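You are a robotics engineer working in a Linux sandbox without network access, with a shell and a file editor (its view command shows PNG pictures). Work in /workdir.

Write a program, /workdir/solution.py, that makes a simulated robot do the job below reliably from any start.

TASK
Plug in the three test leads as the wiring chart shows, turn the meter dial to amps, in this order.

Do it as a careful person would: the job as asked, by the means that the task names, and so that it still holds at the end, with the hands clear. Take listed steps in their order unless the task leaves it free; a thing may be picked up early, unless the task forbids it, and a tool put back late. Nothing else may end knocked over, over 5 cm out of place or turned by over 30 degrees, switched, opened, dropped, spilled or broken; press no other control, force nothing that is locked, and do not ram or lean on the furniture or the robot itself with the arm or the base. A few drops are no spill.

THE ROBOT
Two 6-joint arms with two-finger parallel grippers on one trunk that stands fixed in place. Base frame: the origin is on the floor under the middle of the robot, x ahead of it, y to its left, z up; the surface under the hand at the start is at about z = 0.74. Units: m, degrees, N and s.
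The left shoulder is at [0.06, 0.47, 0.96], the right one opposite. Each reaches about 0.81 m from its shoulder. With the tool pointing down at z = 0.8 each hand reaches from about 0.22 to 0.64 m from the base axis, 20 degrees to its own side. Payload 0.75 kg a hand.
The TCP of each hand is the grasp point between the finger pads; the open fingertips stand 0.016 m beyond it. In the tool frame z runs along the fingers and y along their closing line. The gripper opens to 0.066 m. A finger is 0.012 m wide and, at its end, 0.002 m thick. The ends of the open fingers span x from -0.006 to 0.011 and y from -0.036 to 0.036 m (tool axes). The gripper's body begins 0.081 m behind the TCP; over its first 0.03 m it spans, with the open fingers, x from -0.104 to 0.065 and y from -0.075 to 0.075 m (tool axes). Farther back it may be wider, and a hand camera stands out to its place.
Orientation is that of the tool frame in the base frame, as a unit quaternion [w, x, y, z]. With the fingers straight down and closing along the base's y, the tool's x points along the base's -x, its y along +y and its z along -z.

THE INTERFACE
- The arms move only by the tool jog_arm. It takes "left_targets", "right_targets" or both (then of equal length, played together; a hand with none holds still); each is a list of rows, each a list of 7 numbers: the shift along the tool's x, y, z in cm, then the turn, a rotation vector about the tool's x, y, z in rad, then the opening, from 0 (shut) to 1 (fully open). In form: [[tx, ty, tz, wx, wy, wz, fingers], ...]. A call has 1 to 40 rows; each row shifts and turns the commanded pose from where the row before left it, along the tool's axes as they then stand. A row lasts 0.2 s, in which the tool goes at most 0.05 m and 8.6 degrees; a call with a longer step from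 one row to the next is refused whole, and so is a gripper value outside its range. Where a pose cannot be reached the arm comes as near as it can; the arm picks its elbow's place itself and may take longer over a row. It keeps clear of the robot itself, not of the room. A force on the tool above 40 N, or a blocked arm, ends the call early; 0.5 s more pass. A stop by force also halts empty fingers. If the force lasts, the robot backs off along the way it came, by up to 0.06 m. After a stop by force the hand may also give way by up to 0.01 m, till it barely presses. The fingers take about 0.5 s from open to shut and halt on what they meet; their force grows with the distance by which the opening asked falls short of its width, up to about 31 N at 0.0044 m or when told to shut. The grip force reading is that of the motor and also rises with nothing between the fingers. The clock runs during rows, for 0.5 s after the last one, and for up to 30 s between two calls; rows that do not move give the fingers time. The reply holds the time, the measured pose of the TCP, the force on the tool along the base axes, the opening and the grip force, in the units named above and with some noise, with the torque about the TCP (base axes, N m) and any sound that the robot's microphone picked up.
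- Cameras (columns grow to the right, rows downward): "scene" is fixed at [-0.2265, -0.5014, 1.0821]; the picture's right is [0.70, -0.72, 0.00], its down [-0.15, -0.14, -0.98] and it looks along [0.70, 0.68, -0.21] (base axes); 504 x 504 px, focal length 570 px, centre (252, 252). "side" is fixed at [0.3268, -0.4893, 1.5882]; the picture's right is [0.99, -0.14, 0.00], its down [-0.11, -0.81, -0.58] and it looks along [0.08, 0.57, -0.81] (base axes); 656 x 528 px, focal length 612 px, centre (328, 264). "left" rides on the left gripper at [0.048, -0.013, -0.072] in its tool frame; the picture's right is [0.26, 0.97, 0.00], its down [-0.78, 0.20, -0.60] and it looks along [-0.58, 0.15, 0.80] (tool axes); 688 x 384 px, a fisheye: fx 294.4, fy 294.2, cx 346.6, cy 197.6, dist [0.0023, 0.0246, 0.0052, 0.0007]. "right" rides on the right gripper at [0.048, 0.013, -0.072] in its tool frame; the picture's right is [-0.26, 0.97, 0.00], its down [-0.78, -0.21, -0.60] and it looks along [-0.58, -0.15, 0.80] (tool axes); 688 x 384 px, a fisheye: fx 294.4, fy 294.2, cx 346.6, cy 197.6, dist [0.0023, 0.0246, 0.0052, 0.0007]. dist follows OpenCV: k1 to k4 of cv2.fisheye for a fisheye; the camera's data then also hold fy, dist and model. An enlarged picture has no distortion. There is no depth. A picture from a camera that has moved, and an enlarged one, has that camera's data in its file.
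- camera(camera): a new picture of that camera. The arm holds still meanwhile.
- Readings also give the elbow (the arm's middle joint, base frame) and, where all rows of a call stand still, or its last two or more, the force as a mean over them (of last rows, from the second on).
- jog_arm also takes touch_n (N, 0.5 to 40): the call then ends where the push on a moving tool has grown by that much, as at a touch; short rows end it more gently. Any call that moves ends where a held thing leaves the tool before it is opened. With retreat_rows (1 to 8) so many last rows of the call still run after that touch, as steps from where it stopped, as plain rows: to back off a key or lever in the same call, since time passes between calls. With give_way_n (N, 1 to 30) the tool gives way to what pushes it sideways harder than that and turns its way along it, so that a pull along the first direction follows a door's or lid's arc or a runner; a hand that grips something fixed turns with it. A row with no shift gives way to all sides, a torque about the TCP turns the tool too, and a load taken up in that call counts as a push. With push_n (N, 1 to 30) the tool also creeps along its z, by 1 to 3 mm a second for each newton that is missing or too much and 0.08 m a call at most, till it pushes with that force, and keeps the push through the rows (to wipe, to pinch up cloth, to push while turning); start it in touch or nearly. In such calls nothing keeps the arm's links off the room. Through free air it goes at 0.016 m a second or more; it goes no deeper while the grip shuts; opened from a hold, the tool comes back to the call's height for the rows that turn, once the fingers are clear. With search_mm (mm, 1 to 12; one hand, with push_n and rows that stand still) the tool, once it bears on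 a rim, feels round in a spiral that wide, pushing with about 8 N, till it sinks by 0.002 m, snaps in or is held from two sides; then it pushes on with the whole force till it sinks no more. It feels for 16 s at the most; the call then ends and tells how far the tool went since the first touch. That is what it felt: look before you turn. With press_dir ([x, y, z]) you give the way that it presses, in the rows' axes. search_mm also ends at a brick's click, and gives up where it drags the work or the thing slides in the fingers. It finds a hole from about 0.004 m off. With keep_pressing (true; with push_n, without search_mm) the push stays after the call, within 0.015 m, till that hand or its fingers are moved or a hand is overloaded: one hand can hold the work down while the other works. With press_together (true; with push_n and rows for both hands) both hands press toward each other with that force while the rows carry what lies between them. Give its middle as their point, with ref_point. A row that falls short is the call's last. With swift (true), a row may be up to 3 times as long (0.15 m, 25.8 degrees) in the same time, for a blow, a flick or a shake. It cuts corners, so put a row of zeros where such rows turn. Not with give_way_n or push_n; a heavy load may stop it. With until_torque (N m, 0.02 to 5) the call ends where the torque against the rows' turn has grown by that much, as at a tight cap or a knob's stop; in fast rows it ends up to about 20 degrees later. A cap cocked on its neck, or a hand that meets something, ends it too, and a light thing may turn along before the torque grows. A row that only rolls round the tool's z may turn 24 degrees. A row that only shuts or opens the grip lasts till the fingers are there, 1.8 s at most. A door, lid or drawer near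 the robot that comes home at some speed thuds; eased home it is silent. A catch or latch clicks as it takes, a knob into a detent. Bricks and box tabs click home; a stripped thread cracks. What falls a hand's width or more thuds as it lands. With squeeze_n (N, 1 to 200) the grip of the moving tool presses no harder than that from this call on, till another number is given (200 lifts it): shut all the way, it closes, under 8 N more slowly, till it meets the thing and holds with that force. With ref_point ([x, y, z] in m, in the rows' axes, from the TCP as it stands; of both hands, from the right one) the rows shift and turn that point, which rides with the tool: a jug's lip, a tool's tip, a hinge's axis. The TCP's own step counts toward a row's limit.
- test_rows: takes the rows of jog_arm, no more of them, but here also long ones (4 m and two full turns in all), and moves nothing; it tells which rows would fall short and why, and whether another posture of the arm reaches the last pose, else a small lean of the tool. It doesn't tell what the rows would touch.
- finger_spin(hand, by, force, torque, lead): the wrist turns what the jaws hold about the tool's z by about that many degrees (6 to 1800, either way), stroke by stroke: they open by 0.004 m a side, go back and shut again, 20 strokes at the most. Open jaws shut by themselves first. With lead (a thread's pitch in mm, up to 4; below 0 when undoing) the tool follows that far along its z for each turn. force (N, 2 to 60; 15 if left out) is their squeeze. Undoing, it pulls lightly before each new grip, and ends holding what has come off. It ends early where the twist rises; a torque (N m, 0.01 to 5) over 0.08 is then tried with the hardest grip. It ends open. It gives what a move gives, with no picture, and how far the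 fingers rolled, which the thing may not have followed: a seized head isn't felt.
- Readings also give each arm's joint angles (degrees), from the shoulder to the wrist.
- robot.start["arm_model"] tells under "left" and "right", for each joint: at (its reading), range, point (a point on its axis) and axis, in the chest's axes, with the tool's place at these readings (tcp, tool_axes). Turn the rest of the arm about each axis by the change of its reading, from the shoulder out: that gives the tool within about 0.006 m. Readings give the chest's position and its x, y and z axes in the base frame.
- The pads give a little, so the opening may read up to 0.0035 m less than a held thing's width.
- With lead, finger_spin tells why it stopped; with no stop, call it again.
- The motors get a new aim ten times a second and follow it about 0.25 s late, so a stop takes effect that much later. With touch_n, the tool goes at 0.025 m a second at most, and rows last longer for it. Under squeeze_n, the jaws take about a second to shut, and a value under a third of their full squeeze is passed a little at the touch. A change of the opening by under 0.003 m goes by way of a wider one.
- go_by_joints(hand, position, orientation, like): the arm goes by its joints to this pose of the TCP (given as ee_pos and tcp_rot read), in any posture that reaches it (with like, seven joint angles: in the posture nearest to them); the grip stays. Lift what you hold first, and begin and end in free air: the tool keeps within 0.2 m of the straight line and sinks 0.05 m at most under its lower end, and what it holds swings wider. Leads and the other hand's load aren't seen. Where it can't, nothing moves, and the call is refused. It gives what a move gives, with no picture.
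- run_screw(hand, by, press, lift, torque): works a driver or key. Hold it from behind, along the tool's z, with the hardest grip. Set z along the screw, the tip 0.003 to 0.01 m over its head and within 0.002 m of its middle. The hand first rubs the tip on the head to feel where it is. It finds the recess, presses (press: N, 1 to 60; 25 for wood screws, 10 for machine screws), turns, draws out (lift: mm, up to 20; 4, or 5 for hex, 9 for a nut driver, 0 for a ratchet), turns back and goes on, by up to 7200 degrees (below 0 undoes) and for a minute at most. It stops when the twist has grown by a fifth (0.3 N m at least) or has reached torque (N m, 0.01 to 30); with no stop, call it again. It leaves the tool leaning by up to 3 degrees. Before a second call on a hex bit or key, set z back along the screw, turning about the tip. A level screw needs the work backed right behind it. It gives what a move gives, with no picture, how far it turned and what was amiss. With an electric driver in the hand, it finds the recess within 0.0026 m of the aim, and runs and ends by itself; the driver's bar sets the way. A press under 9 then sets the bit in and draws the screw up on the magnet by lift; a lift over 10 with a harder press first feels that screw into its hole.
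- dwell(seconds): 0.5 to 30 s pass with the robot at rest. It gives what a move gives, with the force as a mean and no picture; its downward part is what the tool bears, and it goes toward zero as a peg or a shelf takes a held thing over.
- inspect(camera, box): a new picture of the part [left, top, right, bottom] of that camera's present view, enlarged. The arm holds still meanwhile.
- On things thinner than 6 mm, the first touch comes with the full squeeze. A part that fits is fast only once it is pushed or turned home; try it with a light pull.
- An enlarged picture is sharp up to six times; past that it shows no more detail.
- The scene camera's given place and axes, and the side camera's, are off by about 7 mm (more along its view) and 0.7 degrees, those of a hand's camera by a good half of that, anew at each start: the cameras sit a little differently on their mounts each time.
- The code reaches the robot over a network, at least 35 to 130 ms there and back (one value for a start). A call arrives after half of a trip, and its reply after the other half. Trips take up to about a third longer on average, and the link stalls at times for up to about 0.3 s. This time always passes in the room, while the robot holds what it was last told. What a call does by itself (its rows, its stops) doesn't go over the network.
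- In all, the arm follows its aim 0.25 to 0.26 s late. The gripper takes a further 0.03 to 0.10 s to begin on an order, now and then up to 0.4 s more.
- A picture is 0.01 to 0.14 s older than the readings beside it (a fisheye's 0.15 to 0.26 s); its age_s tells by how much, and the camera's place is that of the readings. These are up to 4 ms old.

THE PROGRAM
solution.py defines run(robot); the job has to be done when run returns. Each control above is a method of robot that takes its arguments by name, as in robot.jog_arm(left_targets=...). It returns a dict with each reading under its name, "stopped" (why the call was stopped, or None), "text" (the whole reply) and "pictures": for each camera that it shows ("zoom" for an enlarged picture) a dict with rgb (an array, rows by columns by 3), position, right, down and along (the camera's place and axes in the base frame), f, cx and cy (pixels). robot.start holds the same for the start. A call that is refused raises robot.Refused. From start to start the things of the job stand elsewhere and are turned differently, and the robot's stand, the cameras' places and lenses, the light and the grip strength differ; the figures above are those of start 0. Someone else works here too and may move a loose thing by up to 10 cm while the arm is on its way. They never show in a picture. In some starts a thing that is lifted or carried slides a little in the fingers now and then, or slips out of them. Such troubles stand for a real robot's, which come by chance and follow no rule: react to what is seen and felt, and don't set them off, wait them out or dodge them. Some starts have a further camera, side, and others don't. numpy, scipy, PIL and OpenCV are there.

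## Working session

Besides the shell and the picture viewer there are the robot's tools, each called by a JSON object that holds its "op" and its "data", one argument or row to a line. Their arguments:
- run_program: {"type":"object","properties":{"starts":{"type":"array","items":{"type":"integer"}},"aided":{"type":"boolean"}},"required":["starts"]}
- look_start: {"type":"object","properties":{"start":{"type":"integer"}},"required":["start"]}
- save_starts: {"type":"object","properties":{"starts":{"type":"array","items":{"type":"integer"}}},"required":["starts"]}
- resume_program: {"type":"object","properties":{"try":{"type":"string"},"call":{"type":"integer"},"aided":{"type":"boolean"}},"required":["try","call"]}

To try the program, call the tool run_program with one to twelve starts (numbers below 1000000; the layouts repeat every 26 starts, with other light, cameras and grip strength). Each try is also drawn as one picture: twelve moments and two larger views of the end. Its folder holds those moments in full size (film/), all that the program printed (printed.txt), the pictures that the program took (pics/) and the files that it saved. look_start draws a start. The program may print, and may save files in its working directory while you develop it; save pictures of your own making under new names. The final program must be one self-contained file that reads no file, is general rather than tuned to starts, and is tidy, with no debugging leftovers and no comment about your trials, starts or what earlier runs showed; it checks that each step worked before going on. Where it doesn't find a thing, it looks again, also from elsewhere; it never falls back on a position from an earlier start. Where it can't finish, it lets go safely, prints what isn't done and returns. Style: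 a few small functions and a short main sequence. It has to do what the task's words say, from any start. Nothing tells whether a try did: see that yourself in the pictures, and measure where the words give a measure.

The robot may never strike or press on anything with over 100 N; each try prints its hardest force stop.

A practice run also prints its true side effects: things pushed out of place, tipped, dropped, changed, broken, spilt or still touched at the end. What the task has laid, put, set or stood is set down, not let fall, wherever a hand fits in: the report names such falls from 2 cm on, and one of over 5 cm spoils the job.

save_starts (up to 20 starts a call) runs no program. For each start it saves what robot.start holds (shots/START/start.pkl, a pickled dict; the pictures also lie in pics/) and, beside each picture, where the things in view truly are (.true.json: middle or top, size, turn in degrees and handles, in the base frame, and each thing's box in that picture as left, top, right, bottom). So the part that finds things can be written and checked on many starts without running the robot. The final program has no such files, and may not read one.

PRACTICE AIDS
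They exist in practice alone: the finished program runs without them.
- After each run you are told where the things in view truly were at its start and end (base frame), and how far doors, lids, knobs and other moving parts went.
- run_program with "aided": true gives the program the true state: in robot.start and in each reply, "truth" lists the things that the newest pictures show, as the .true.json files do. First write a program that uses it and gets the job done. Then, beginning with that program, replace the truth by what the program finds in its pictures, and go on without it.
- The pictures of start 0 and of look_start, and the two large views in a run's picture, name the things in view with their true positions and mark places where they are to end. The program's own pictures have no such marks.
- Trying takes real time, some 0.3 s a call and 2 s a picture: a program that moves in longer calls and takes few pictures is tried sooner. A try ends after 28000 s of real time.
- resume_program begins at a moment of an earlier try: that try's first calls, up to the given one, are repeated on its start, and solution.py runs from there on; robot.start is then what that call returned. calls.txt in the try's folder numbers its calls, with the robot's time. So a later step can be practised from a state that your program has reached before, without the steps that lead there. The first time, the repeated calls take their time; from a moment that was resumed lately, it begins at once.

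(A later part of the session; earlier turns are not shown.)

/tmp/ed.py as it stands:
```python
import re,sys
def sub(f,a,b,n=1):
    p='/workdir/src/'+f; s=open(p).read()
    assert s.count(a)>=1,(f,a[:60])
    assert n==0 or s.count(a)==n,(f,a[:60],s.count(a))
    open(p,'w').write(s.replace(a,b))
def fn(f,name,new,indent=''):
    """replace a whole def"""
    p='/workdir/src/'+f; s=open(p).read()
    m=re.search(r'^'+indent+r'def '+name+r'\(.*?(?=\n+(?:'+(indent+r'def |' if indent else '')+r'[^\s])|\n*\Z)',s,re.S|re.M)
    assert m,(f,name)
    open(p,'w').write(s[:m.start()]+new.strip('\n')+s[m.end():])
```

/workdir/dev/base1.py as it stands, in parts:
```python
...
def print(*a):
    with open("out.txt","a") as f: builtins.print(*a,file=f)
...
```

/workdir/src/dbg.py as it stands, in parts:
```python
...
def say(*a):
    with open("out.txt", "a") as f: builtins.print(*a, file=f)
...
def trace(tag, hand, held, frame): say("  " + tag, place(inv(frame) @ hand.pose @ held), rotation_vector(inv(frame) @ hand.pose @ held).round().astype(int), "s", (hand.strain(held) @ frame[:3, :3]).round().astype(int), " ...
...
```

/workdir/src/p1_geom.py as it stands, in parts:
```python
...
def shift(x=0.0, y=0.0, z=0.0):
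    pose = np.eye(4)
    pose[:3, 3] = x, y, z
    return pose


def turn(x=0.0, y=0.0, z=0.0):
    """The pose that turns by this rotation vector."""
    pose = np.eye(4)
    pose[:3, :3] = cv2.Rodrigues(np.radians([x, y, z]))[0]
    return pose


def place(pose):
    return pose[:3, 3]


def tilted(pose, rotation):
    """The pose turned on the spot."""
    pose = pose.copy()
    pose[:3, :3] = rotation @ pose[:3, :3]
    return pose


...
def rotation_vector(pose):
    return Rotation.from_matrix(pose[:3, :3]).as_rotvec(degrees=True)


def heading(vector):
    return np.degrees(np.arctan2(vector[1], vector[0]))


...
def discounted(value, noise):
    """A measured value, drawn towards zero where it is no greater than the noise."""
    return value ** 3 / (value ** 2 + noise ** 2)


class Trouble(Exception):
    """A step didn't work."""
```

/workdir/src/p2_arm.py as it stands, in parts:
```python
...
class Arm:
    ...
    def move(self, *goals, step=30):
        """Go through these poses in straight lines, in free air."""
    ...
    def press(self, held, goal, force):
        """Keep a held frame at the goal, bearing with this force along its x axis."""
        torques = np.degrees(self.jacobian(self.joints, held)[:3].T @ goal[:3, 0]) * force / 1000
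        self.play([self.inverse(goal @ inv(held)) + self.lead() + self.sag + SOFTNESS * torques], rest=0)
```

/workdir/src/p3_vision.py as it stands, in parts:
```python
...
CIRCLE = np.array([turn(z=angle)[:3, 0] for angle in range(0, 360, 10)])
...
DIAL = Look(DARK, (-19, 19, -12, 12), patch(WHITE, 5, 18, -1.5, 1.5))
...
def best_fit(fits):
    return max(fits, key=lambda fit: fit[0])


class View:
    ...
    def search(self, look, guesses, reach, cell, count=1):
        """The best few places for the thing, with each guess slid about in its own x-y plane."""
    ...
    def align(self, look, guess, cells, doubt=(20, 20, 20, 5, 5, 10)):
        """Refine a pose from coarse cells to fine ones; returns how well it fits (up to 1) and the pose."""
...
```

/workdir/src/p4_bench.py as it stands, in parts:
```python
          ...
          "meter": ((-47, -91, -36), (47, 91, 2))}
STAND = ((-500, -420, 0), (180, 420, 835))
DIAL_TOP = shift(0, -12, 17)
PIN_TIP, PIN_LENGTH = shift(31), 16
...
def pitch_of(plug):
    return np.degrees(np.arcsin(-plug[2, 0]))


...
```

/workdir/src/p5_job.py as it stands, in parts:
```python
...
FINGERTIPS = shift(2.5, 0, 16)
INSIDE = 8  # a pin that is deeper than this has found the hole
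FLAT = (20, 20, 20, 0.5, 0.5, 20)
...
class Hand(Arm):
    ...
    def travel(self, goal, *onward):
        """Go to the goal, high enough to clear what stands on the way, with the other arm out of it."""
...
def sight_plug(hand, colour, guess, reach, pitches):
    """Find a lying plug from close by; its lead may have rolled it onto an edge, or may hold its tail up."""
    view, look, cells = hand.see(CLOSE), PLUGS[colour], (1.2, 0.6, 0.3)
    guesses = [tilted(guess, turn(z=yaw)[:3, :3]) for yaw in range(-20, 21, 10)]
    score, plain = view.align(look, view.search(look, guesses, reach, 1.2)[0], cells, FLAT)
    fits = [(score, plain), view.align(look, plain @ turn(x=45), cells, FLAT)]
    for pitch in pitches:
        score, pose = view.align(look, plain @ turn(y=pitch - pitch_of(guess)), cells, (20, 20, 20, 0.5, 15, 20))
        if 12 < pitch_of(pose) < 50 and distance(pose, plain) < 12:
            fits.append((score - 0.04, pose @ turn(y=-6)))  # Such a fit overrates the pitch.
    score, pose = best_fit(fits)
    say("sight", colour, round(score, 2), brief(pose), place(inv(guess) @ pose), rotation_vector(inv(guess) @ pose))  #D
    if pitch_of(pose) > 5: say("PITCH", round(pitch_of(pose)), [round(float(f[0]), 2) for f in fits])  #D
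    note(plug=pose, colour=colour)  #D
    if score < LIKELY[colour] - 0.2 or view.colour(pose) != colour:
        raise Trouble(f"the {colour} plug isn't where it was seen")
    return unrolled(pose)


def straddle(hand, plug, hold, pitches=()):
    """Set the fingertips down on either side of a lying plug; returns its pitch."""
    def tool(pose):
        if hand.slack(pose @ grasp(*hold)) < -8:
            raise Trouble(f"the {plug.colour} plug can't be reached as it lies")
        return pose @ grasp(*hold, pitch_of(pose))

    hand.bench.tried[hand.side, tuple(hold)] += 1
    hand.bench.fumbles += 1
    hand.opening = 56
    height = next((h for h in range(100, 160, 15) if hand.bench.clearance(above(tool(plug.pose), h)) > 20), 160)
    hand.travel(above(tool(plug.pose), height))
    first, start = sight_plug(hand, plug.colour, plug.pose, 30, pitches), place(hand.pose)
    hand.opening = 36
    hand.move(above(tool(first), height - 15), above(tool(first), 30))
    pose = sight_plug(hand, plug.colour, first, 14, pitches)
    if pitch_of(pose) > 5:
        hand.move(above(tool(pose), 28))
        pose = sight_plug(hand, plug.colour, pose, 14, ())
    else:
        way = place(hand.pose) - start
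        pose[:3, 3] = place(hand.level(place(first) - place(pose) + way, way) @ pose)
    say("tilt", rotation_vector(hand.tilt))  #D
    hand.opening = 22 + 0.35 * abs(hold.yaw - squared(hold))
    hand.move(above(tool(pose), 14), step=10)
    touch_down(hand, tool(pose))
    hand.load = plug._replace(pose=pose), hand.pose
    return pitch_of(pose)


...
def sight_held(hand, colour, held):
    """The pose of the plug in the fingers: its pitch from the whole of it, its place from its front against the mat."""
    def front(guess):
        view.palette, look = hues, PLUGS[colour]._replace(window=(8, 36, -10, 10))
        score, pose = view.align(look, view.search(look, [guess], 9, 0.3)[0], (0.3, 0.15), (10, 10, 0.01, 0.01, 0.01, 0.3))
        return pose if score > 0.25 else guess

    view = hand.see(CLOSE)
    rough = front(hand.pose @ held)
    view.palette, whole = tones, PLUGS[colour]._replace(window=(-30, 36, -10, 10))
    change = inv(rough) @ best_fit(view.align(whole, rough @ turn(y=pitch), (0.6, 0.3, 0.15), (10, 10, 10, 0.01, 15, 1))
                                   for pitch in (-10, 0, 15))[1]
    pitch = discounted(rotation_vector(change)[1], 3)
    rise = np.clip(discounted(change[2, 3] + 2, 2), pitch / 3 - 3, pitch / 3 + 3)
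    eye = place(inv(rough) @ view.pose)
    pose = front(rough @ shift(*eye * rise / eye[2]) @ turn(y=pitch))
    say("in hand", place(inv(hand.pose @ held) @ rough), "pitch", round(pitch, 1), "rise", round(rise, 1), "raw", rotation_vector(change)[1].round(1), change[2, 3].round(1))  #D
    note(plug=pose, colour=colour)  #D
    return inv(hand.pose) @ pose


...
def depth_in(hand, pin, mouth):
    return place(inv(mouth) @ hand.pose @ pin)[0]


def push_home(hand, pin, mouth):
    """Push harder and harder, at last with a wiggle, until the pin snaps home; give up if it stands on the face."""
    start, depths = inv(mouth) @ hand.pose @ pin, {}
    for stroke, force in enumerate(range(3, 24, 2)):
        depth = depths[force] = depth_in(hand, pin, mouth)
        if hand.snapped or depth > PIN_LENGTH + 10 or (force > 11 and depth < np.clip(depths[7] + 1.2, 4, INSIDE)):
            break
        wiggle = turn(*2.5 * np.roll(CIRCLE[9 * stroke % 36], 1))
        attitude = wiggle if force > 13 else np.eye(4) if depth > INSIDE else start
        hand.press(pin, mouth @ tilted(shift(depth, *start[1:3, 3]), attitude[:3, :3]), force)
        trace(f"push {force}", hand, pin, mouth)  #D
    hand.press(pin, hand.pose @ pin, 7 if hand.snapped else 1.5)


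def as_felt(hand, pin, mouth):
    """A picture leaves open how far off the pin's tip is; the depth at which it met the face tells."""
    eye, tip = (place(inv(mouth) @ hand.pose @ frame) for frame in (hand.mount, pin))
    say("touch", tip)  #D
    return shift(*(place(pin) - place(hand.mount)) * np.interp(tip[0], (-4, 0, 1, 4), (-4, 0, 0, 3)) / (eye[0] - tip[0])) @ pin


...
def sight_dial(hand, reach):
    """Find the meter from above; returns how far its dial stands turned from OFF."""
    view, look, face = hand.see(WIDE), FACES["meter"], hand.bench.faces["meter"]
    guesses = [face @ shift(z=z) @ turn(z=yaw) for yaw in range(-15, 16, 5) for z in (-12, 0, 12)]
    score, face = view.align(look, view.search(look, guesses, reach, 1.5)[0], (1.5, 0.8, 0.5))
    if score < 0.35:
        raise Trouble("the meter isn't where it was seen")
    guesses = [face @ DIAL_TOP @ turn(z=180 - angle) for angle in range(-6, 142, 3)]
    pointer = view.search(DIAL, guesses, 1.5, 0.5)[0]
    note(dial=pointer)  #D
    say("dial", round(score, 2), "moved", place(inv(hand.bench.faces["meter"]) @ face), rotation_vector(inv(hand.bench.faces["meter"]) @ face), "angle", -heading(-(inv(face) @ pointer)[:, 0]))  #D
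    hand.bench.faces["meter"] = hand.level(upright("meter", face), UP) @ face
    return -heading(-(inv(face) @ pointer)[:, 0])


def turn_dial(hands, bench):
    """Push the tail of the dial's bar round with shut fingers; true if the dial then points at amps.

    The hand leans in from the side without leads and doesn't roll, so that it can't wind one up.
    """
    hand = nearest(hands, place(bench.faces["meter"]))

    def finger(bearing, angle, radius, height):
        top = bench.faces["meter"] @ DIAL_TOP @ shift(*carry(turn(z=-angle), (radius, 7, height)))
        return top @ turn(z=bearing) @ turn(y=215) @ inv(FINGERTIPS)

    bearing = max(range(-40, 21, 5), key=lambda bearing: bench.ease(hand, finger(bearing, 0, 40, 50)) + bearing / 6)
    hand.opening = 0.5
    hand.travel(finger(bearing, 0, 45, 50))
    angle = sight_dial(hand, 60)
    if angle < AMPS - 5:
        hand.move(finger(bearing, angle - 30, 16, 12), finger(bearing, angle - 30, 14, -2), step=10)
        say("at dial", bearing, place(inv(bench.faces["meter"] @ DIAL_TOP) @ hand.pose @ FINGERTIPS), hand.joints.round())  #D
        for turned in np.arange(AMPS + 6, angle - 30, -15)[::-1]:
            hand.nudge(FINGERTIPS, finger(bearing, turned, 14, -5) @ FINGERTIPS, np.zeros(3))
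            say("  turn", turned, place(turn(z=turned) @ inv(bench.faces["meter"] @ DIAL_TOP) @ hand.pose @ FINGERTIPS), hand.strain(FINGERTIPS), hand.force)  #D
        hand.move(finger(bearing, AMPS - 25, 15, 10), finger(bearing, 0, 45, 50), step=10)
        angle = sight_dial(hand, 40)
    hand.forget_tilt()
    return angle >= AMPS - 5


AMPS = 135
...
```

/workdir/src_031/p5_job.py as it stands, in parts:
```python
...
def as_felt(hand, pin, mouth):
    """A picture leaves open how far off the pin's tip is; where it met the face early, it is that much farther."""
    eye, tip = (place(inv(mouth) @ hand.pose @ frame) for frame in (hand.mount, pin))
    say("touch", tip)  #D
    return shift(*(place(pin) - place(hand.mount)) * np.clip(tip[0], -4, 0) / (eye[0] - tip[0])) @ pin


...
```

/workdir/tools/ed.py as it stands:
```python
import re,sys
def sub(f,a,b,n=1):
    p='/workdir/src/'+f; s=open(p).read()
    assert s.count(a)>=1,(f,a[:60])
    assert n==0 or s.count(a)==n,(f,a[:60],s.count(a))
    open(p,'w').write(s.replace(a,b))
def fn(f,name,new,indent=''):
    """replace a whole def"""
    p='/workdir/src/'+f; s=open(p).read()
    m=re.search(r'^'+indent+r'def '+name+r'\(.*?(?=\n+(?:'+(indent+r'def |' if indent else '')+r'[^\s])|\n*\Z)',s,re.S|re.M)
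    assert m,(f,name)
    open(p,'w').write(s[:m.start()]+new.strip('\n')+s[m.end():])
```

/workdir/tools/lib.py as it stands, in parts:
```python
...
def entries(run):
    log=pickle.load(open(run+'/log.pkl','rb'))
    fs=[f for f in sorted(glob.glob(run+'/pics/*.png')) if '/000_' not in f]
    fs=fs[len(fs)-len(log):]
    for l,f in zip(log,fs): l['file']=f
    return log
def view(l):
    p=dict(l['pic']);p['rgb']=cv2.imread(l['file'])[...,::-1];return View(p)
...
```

```bash
cd /workdir && cat > /tmp/e3.py <<'E'
from ed import *
f='p5_job.py'
sub(f,'''    change = inv(rough) @ best_fit(view.align(whole, rough @ turn(y=pitch), (0.6, 0.3, 0.15), (10, 10, 10, 0.01, 15, 1))
                                   for pitch in (-10, 0, 15))[1]
    pitch = discounted(rotation_vector(change)[1], 3)
    rise = np.clip(discounted(change[2, 3] + 2, 2), pitch / 3 - 3, pitch / 3 + 3)
    eye = place(inv(rough) @ view.pose)
    pose = front(rough @ shift(*eye * rise / eye[2]) @ turn(y=pitch))
    say("in hand", place(inv(hand.pose @ held) @ rough), "pitch", round(pitch, 1), "rise", round(rise, 1), "raw", rotation_vector(change)[1].round(1), change[2, 3].round(1))  #D
''','''    fits = [view.align(whole, rough @ turn(y=pitch), (0.6, 0.3, 0.15), (10, 10, 10, 0.01, 15, 1)) for pitch in (-10, 0, 15)]
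    pitch = discounted(rotation_vector(inv(rough) @ best_fit(fits)[1])[1], 3)
    pose = front(rough @ PIN_TIP @ turn(y=pitch) @ inv(PIN_TIP))
    say("in hand", place(inv(hand.pose @ held) @ rough), "pitch", round(pitch, 1), "tip", place(inv(rough @ PIN_TIP) @ best_fit(fits)[1] @ PIN_TIP))  #D
''')
fn(f,'push_home','''
def push_home(hand, pin, mouth):
    """Push harder and harder until the pin snaps home, wiggling it where it sticks; give up if it stands on the face."""
    start = inv(mouth) @ hand.pose @ pin
    attitude, depth, force = start, start[0, 3], 1
    wiggles = itertools.cycle(np.roll(CIRCLE[::9], 1, axis=1))
    for needed in [-PIN_LENGTH] * 5 + [2] * 5 + [INSIDE] * 6:
        before, depth = depth, depth_in(hand, pin, mouth)
        if hand.snapped or force > 22 or not needed < depth < PIN_LENGTH + 10:
            break
        if force > 11 and depth < before + 1:
            attitude = turn(*next(wiggles) * np.interp(depth, (INSIDE, 12), (5, 2.5)))
        elif force < 12 and depth > INSIDE:
            attitude = np.eye(4)
        force = force + 2 if depth > INSIDE else min(force + 2, 12)
        hand.press(pin, mouth @ tilted(shift(depth, *start[1:3, 3]), attitude[:3, :3]), force)
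        trace(f"push {force}", hand, pin, mouth)  #D
    hand.press(pin, hand.pose @ pin, 7 if hand.snapped else 1.5)
''')
sub(f,"INSIDE = 8 ","INSIDE = 7 ")
sub(f,"np.interp(tip[0], (-4, 0, 1, 4), (-4, 0, 0, 3))","np.clip(tip[0], -4, 0)")
sub(f,'''    pointer = view.search(DIAL, guesses, 1.5, 0.5)[0]
''','''    pointer = view.search(DIAL, guesses, 1.5, 0.5)[0]
    say("pointer", view.align(DIAL, pointer, [0.5], (2, 2, 0.1, 0.1, 0.1, 2))[0])  #D
''')
sub(f,'''    hand.travel(finger(bearing, 0, 45, 50))
    angle = sight_dial(hand, 60)
    if angle < AMPS - 5:
''','''    hand.travel(finger(bearing, 0, 55, 70))
    angle = sight_dial(hand, 60)
    if angle < AMPS - 5:
        hand.move(finger(bearing, 0, 42, 42))
        angle = sight_dial(hand, 20)
''')
sub(f,'''hand.move(finger(bearing, AMPS - 25, 15, 10), finger(bearing, 0, 45, 50), step=10)''','''hand.move(finger(bearing, AMPS - 25, 15, 10), finger(bearing, 0, 20, 65), finger(bearing, 0, 55, 70), step=12)''')
sub('p4_bench.py',"(180, 420, 835)","(186, 420, 835)")
E
cd /tmp && python3 e3.py; cd /workdir; cat > tools/dialscore.py <<'E'
from lib import *
for run in sorted(sum([glob.glob('runs/'+a+'*') for a in sys.argv[1:]],[])):
    o=[]
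    for l in entries(run):
        if 'dial' in l:
            v=view(l);v.pose=l['pose'];o.append('%.2f'%v.align(DIAL,l['dial'],[0.5],(2,2,.1,.1,.1,2))[0])
    print(run,o)
E
python3 tools/dialscore.py 034 035; cat tools/plan.py; grep -B12 -A3 "meet the robot" runs/035_start54/out.txt | grep -v "lag" | cut -c1-260 | head -60
```

```text
runs/034_start26 ['0.79', '0.74']
runs/034_start28 []
runs/034_start33 ['0.85', '0.85']
runs/034_start35 ['0.81', '0.79']
runs/034_start41 ['0.86', '0.83']
runs/034_start51 ['0.84']
runs/035_start36 ['0.77', '0.73']
runs/035_start39 ['0.88', '0.88']
runs/035_start49 ['0.85', '0.78']
runs/035_start54 ['0.82', '0.87', '0.87', '0.34', '0.26']
runs/035_start61 ['0.83', '0.79']
runs/035_start77 []
from lib import *
class R: start=pickle.load(open('shots/0/start.pkl','rb'))
A=[Arm(R,'left'),Arm(R,'right')]
def layout(s):
    T=[]
    for d in glob.glob('shots/*'):
        if int(d.split('/')[1])%26==s:
            for f in glob.glob(d+'/pics/*.true.json'):
                X=json.load(open(f)); T+=X if isinstance(X,list) else X.get('things',X)
    os.makedirs('/tmp/lay',exist_ok=True); pickle.dump(T,open('/tmp/lay/truth.pkl','wb')); return truth('/tmp/lay')
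for n in (map(int,sys.argv[1:]) if sys.argv[1:] else range(26)):
    F,PL=layout(n); b=Bench(); b.faces=F; b.plugs=[Plug(0,c,p) for c,p in PL]; out=[]; t=time.time()
    if len(F)<3: print(n,'faces missing'); continue
    for c in WIRING:
        for k,s in enumerate(WIRING[c]):
            ps=[p for cc,p in PL if cc==c and (p[1,0]>0)==(k==0)]
            if not ps: out.append('?'); b.filled.add(s); continue
            pl=b.plan_plugging(A,ps[0],s)
            if pl: out.append("%s%d,%d,%d m%d b%d"%(pl[0].side[0],*pl[1],*b.best_bearing(pl[0],s,grasp(pl[1].lean))))
            else:
                try:
                    a,h,T=b.plan_shifting(A,ps[0],s,b.socket(*WIRING[c][0]) if k else None); out.append("SHIFT %s%d,%d,%d d%d %s"%(a.side[0],*h,distance(T,ps[0]),"(%d %d|%d)->(%d %d|%d)"%(*place(ps[0])[:2],heading(ps[0][:,0]),*place(T)[:2],heading((T@inv(grasp(h.lean,0,squared(h))))[:,0]))))
                except Trouble: out.append('NONE')
            b.filled.add(s)
    print(n,round(time.time()-t),' | '.join(out))
   #424 l15 t=631.4 rt=839 p=[264.8 296.  855.8] q=[ 49  23 111 -12  86 -24] F=[ 1.4 -2.1  3.5] w=55.9
   #425 pic
sight red 0.77 (244 288 741|91) [-20.4   7.3  -6.6] [ 0.2  0.  -0.5]
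   #426 l4 t=633.3 rt=841 p=[251.8 275.2 782.5] q=[ 53  34 110 -10  76 -20] F=[1.  0.2 4.7] w=35.9
   #427 pic
sight red 0.8 (237 281 744|90) [-6.7  6.9  3.2] [ 0.   0.1 -0.8]
tilt [-5.4  5.1 -0.5]
   #428 l4 t=635.1 rt=843 p=[241.5 263.2 768.8] q=[ 58  38 107 -13  77 -12] F=[-5.2  7.9  3.8] w=25.9
   #429 l1 t=635.9 rt=843 p=[239.3 263.7 766.9] q=[ 58  39 107 -13  78 -11] F=[-3.9  7.8  3.6] w=25.9
EVENT #429  ["left hand out of reach, approached as far as the arm can: row 1 (row 1: the arm would meet the robot's body; short by 0.004 m and 1.0 degrees)"]
TROUBLE #429 the left arm stopped early
   #430 l1 t=636.7 rt=843 p=[239.3 263.6 766.8] q=[ 58  39 107 -13  78 -11] F=[-4.   9.3  4. ] w=25.9
   #431 l1 t=637.9 rt=844 p=[239.4 263.5 766.8] q=[ 58  39 107 -13  78 -11] F=[-1.1  2.7  2.1] w=18.9
--
   #445 pic
sight red 0.64 (238 284 745|92) [-5.   5.5  2.4] [ 1.  32.8  1.4]
PITCH 33 [np.float64(0.63), np.float64(0.61), np.float64(0.64)]
   #446 l9 t=673.9 rt=875 p=[239.8 282.2 767.1] q=[ 41  21 129   9  46 -35] F=[ 5.3 -6.  -6.5] w=35.5
   #447 pic
sight red 0.47 (225 280 741|89) [-0.2 13.6 -4.9] [-0.  -0.  -2.7]
PITCH 33 [np.float64(0.47)]
tilt [0. 0. 0.]
   #448 l4 t=675.6 rt=876 p=[230.7 275.6 758.7] q=[ 44  22 131  10  42 -36] F=[ 8.5  7.2 29. ] w=30.3
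   #449 l1 t=676.4 rt=877 p=[230.5 275.5 758.7] q=[ 44  21 131  10  42 -36] F=[10.4 11.1 32.9] w=31.1
EVENT #449  ["left hand out of reach, approached as far as the arm can: row 1 (row 1: the arm would meet the robot's body; short by 0.006 m and 1.0 degrees)"]
TROUBLE #449 the left arm stopped early
   #450 l1 t=677.2 rt=877 p=[230.3 275.4 758.7] q=[ 44  21 131  10  42 -35] F=[ 9.3 11.  28. ] w=31.1
   #451 l1 t=678.2 rt=878 p=[228.3 272.9 757.4] q=[ 44  22 131  10  41 -36] F=[ 8.4  6.7 19. ] w=20.0
```

```bash
cd /workdir && cat > /tmp/e4.py <<'E'
from ed import *
f='p5_job.py'
sub(f,'''[tilted(guess, turn(z=yaw)[:3, :3]) for yaw in range(-20, 21, 10)]''','''[shift(*place(guess)) @ turn(z=heading(guess[:, 0]) + yaw) for yaw in range(-20, 21, 10)]''')
sub(f,"plain @ turn(y=pitch - pitch_of(guess))","plain @ turn(y=pitch)")
sub(f,"pose, 14, ())","pose, 14, pitches)")
sub(f,'''    pointer = view.search(DIAL, guesses, 1.5, 0.5)[0]
    say("pointer", view.align(DIAL, pointer, [0.5], (2, 2, 0.1, 0.1, 0.1, 2))[0])  #D
''','''    pointer = view.search(DIAL, guesses, 1.5, 0.5)[0]
    if view.align(DIAL, pointer, [0.5], (2, 2, 0.1, 0.1, 0.1, 2))[0] < 0.5:
        raise Trouble("the dial's pointer doesn't show")
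''')
E
cd /tmp && python3 e4.py; cd /workdir; sh tools/build.sh; python3 tools/plan.py 2>&1 | cut -c1-260
```

```text
0 1 l40,0,-24 m8 b60 | l40,0,12 m10 b-70 | l40,0,0 m10 b-80 | r26,14,24 m11 b-90 | l40,0,0 m9 b60 | r40,0,0 m6 b-90
1 1 l40,0,-24 m10 b70 | l40,0,0 m11 b-80 | l40,0,0 m12 b-90 | r40,0,0 m11 b-100 | l40,7,24 m12 b80 | r40,-7,-24 m8 b-120
2 2 l40,0,0 m14 b90 | r40,0,12 m6 b-80 | SHIFT l29,0,0 d429 (383 340|85)->(357 -88|-49) | r26,14,24 m11 b-90 | l40,14,24 m14 b90 | r40,-14,-24 m8 b-120
3 1 l40,-14,-24 m10 b70 | r40,0,12 m11 b-100 | r40,0,-12 m9 b-100 | r40,0,0 m10 b-100 | l40,7,24 m11 b80 | r40,-14,-24 m8 b-120
4 1 l40,0,0 m12 b80 | r40,0,12 m7 b-80 | l40,0,0 m10 b-100 | r40,0,-12 m12 b-90 | l40,14,24 m13 b90 | r40,-14,-24 m7 b-100
5 faces missing
6 1 l40,0,-12 m14 b90 | r40,0,12 m12 b-90 | r40,0,24 m12 b-90 | r40,0,0 m12 b-90 | l40,7,24 m12 b100 | r40,0,-12 m8 b-110
7 1 l40,-14,-24 m12 b80 | l40,0,24 m10 b-110 | l33,0,-24 m0 b-120 | SHIFT r-26,0,-15 d91 (468 4|-90)->(415 -70|-29) | l40,0,0 m13 b90 | r40,0,0 m7 b-100
8 1 l40,0,-12 m10 b70 | l40,0,12 m10 b-70 | l40,0,0 m10 b-70 | l40,0,0 m8 b-90 | l40,7,24 m10 b70 | r40,-7,-12 m6 b-90
9 2 l40,-14,-24 m14 b90 | l40,0,0 m10 b-110 | SHIFT l40,0,0 d305 (369 239|85)->(378 -66|-34) | r40,0,0 m12 b-90 | l40,0,0 m14 b90 | r40,0,0 m8 b-110
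10 faces missing
11 1 l40,-14,-24 m12 b80 | r40,0,12 m10 b-70 | r40,-14,0 m12 b-90 | r40,0,0 m12 b-90 | l40,7,24 m14 b90 | r40,0,0 m8 b-120
12 1 l40,0,-24 m11 b80 | r40,0,0 m12 b-90 | l40,-7,-24 m9 b-100 | r26,14,24 m11 b-90 | l40,7,24 m12 b80 | r40,0,0 m8 b-110
13 faces missing
14 1 SHIFT l-26,0,0 d178 (510 415|77)->(339 363|107) | l26,0,0 m11 b-90 | l40,0,0 m12 b-90 | r40,0,-12 m12 b-90 | l40,0,24 m9 b60 | r40,0,0 m6 b-90
15 1 l40,-7,-24 m10 b70 | r40,0,0 m6 b-50 | l40,0,0 m7 b-80 | r40,0,0 m11 b-100 | l40,0,12 m12 b80 | r40,0,0 m8 b-120
16 faces missing
17 1 l33,-14,-24 m7 b90 | r40,7,24 m10 b-70 | r40,0,0 m11 b-80 | r40,0,0 m11 b-100 | l40,0,0 m14 b90 | r40,0,0 m8 b-120
18 faces missing
19 1 l40,0,-24 m12 b80 | r40,0,12 m8 b-70 | l40,0,0 m12 b-90 | r40,0,0 m12 b-90 | l40,0,0 m12 b80 | r40,0,-24 m8 b-110
20 1 l40,-14,-24 m11 b80 | r40,0,0 m10 b-110 | r40,0,24 m7 b-100 | r40,0,0 m11 b-100 | l40,0,0 m12 b80 | r40,-7,-24 m8 b-120
21 faces missing
22 1 l40,0,-24 m13 b90 | r40,0,0 m12 b-90 | r40,0,24 m10 b-100 | r40,0,0 m12 b-90 | l40,7,24 m14 b90 | r40,0,-24 m7 b-100
23 1 l40,-14,-24 m14 b90 | r40,0,0 m11 b-90 | SHIFT l-26,0,180 d328 (344 215|90)->(359 -113|-59) | r40,0,0 m10 b-110 | l40,14,24 m14 b90 | r40,-7,-24 m8 b-120
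24 1 l40,-14,-24 m12 b80 | r40,0,12 m10 b-90 | r40,0,-24 m10 b-100 | r40,0,12 m10 b-110 | l40,0,0 m13 b90 | r40,0,0 m8 b-120
25 2 SHIFT l-15,-10,-15 d75 (513 187|81)->(438 179|51) | r40,0,12 m10 b-110 | SHIFT l7,0,0 d134 (398 205|83)->(290 124|98) | r40,0,0 m10 b-110 | l40,0,-12 m12 b80 | r40,0,0 m8 b-120
```

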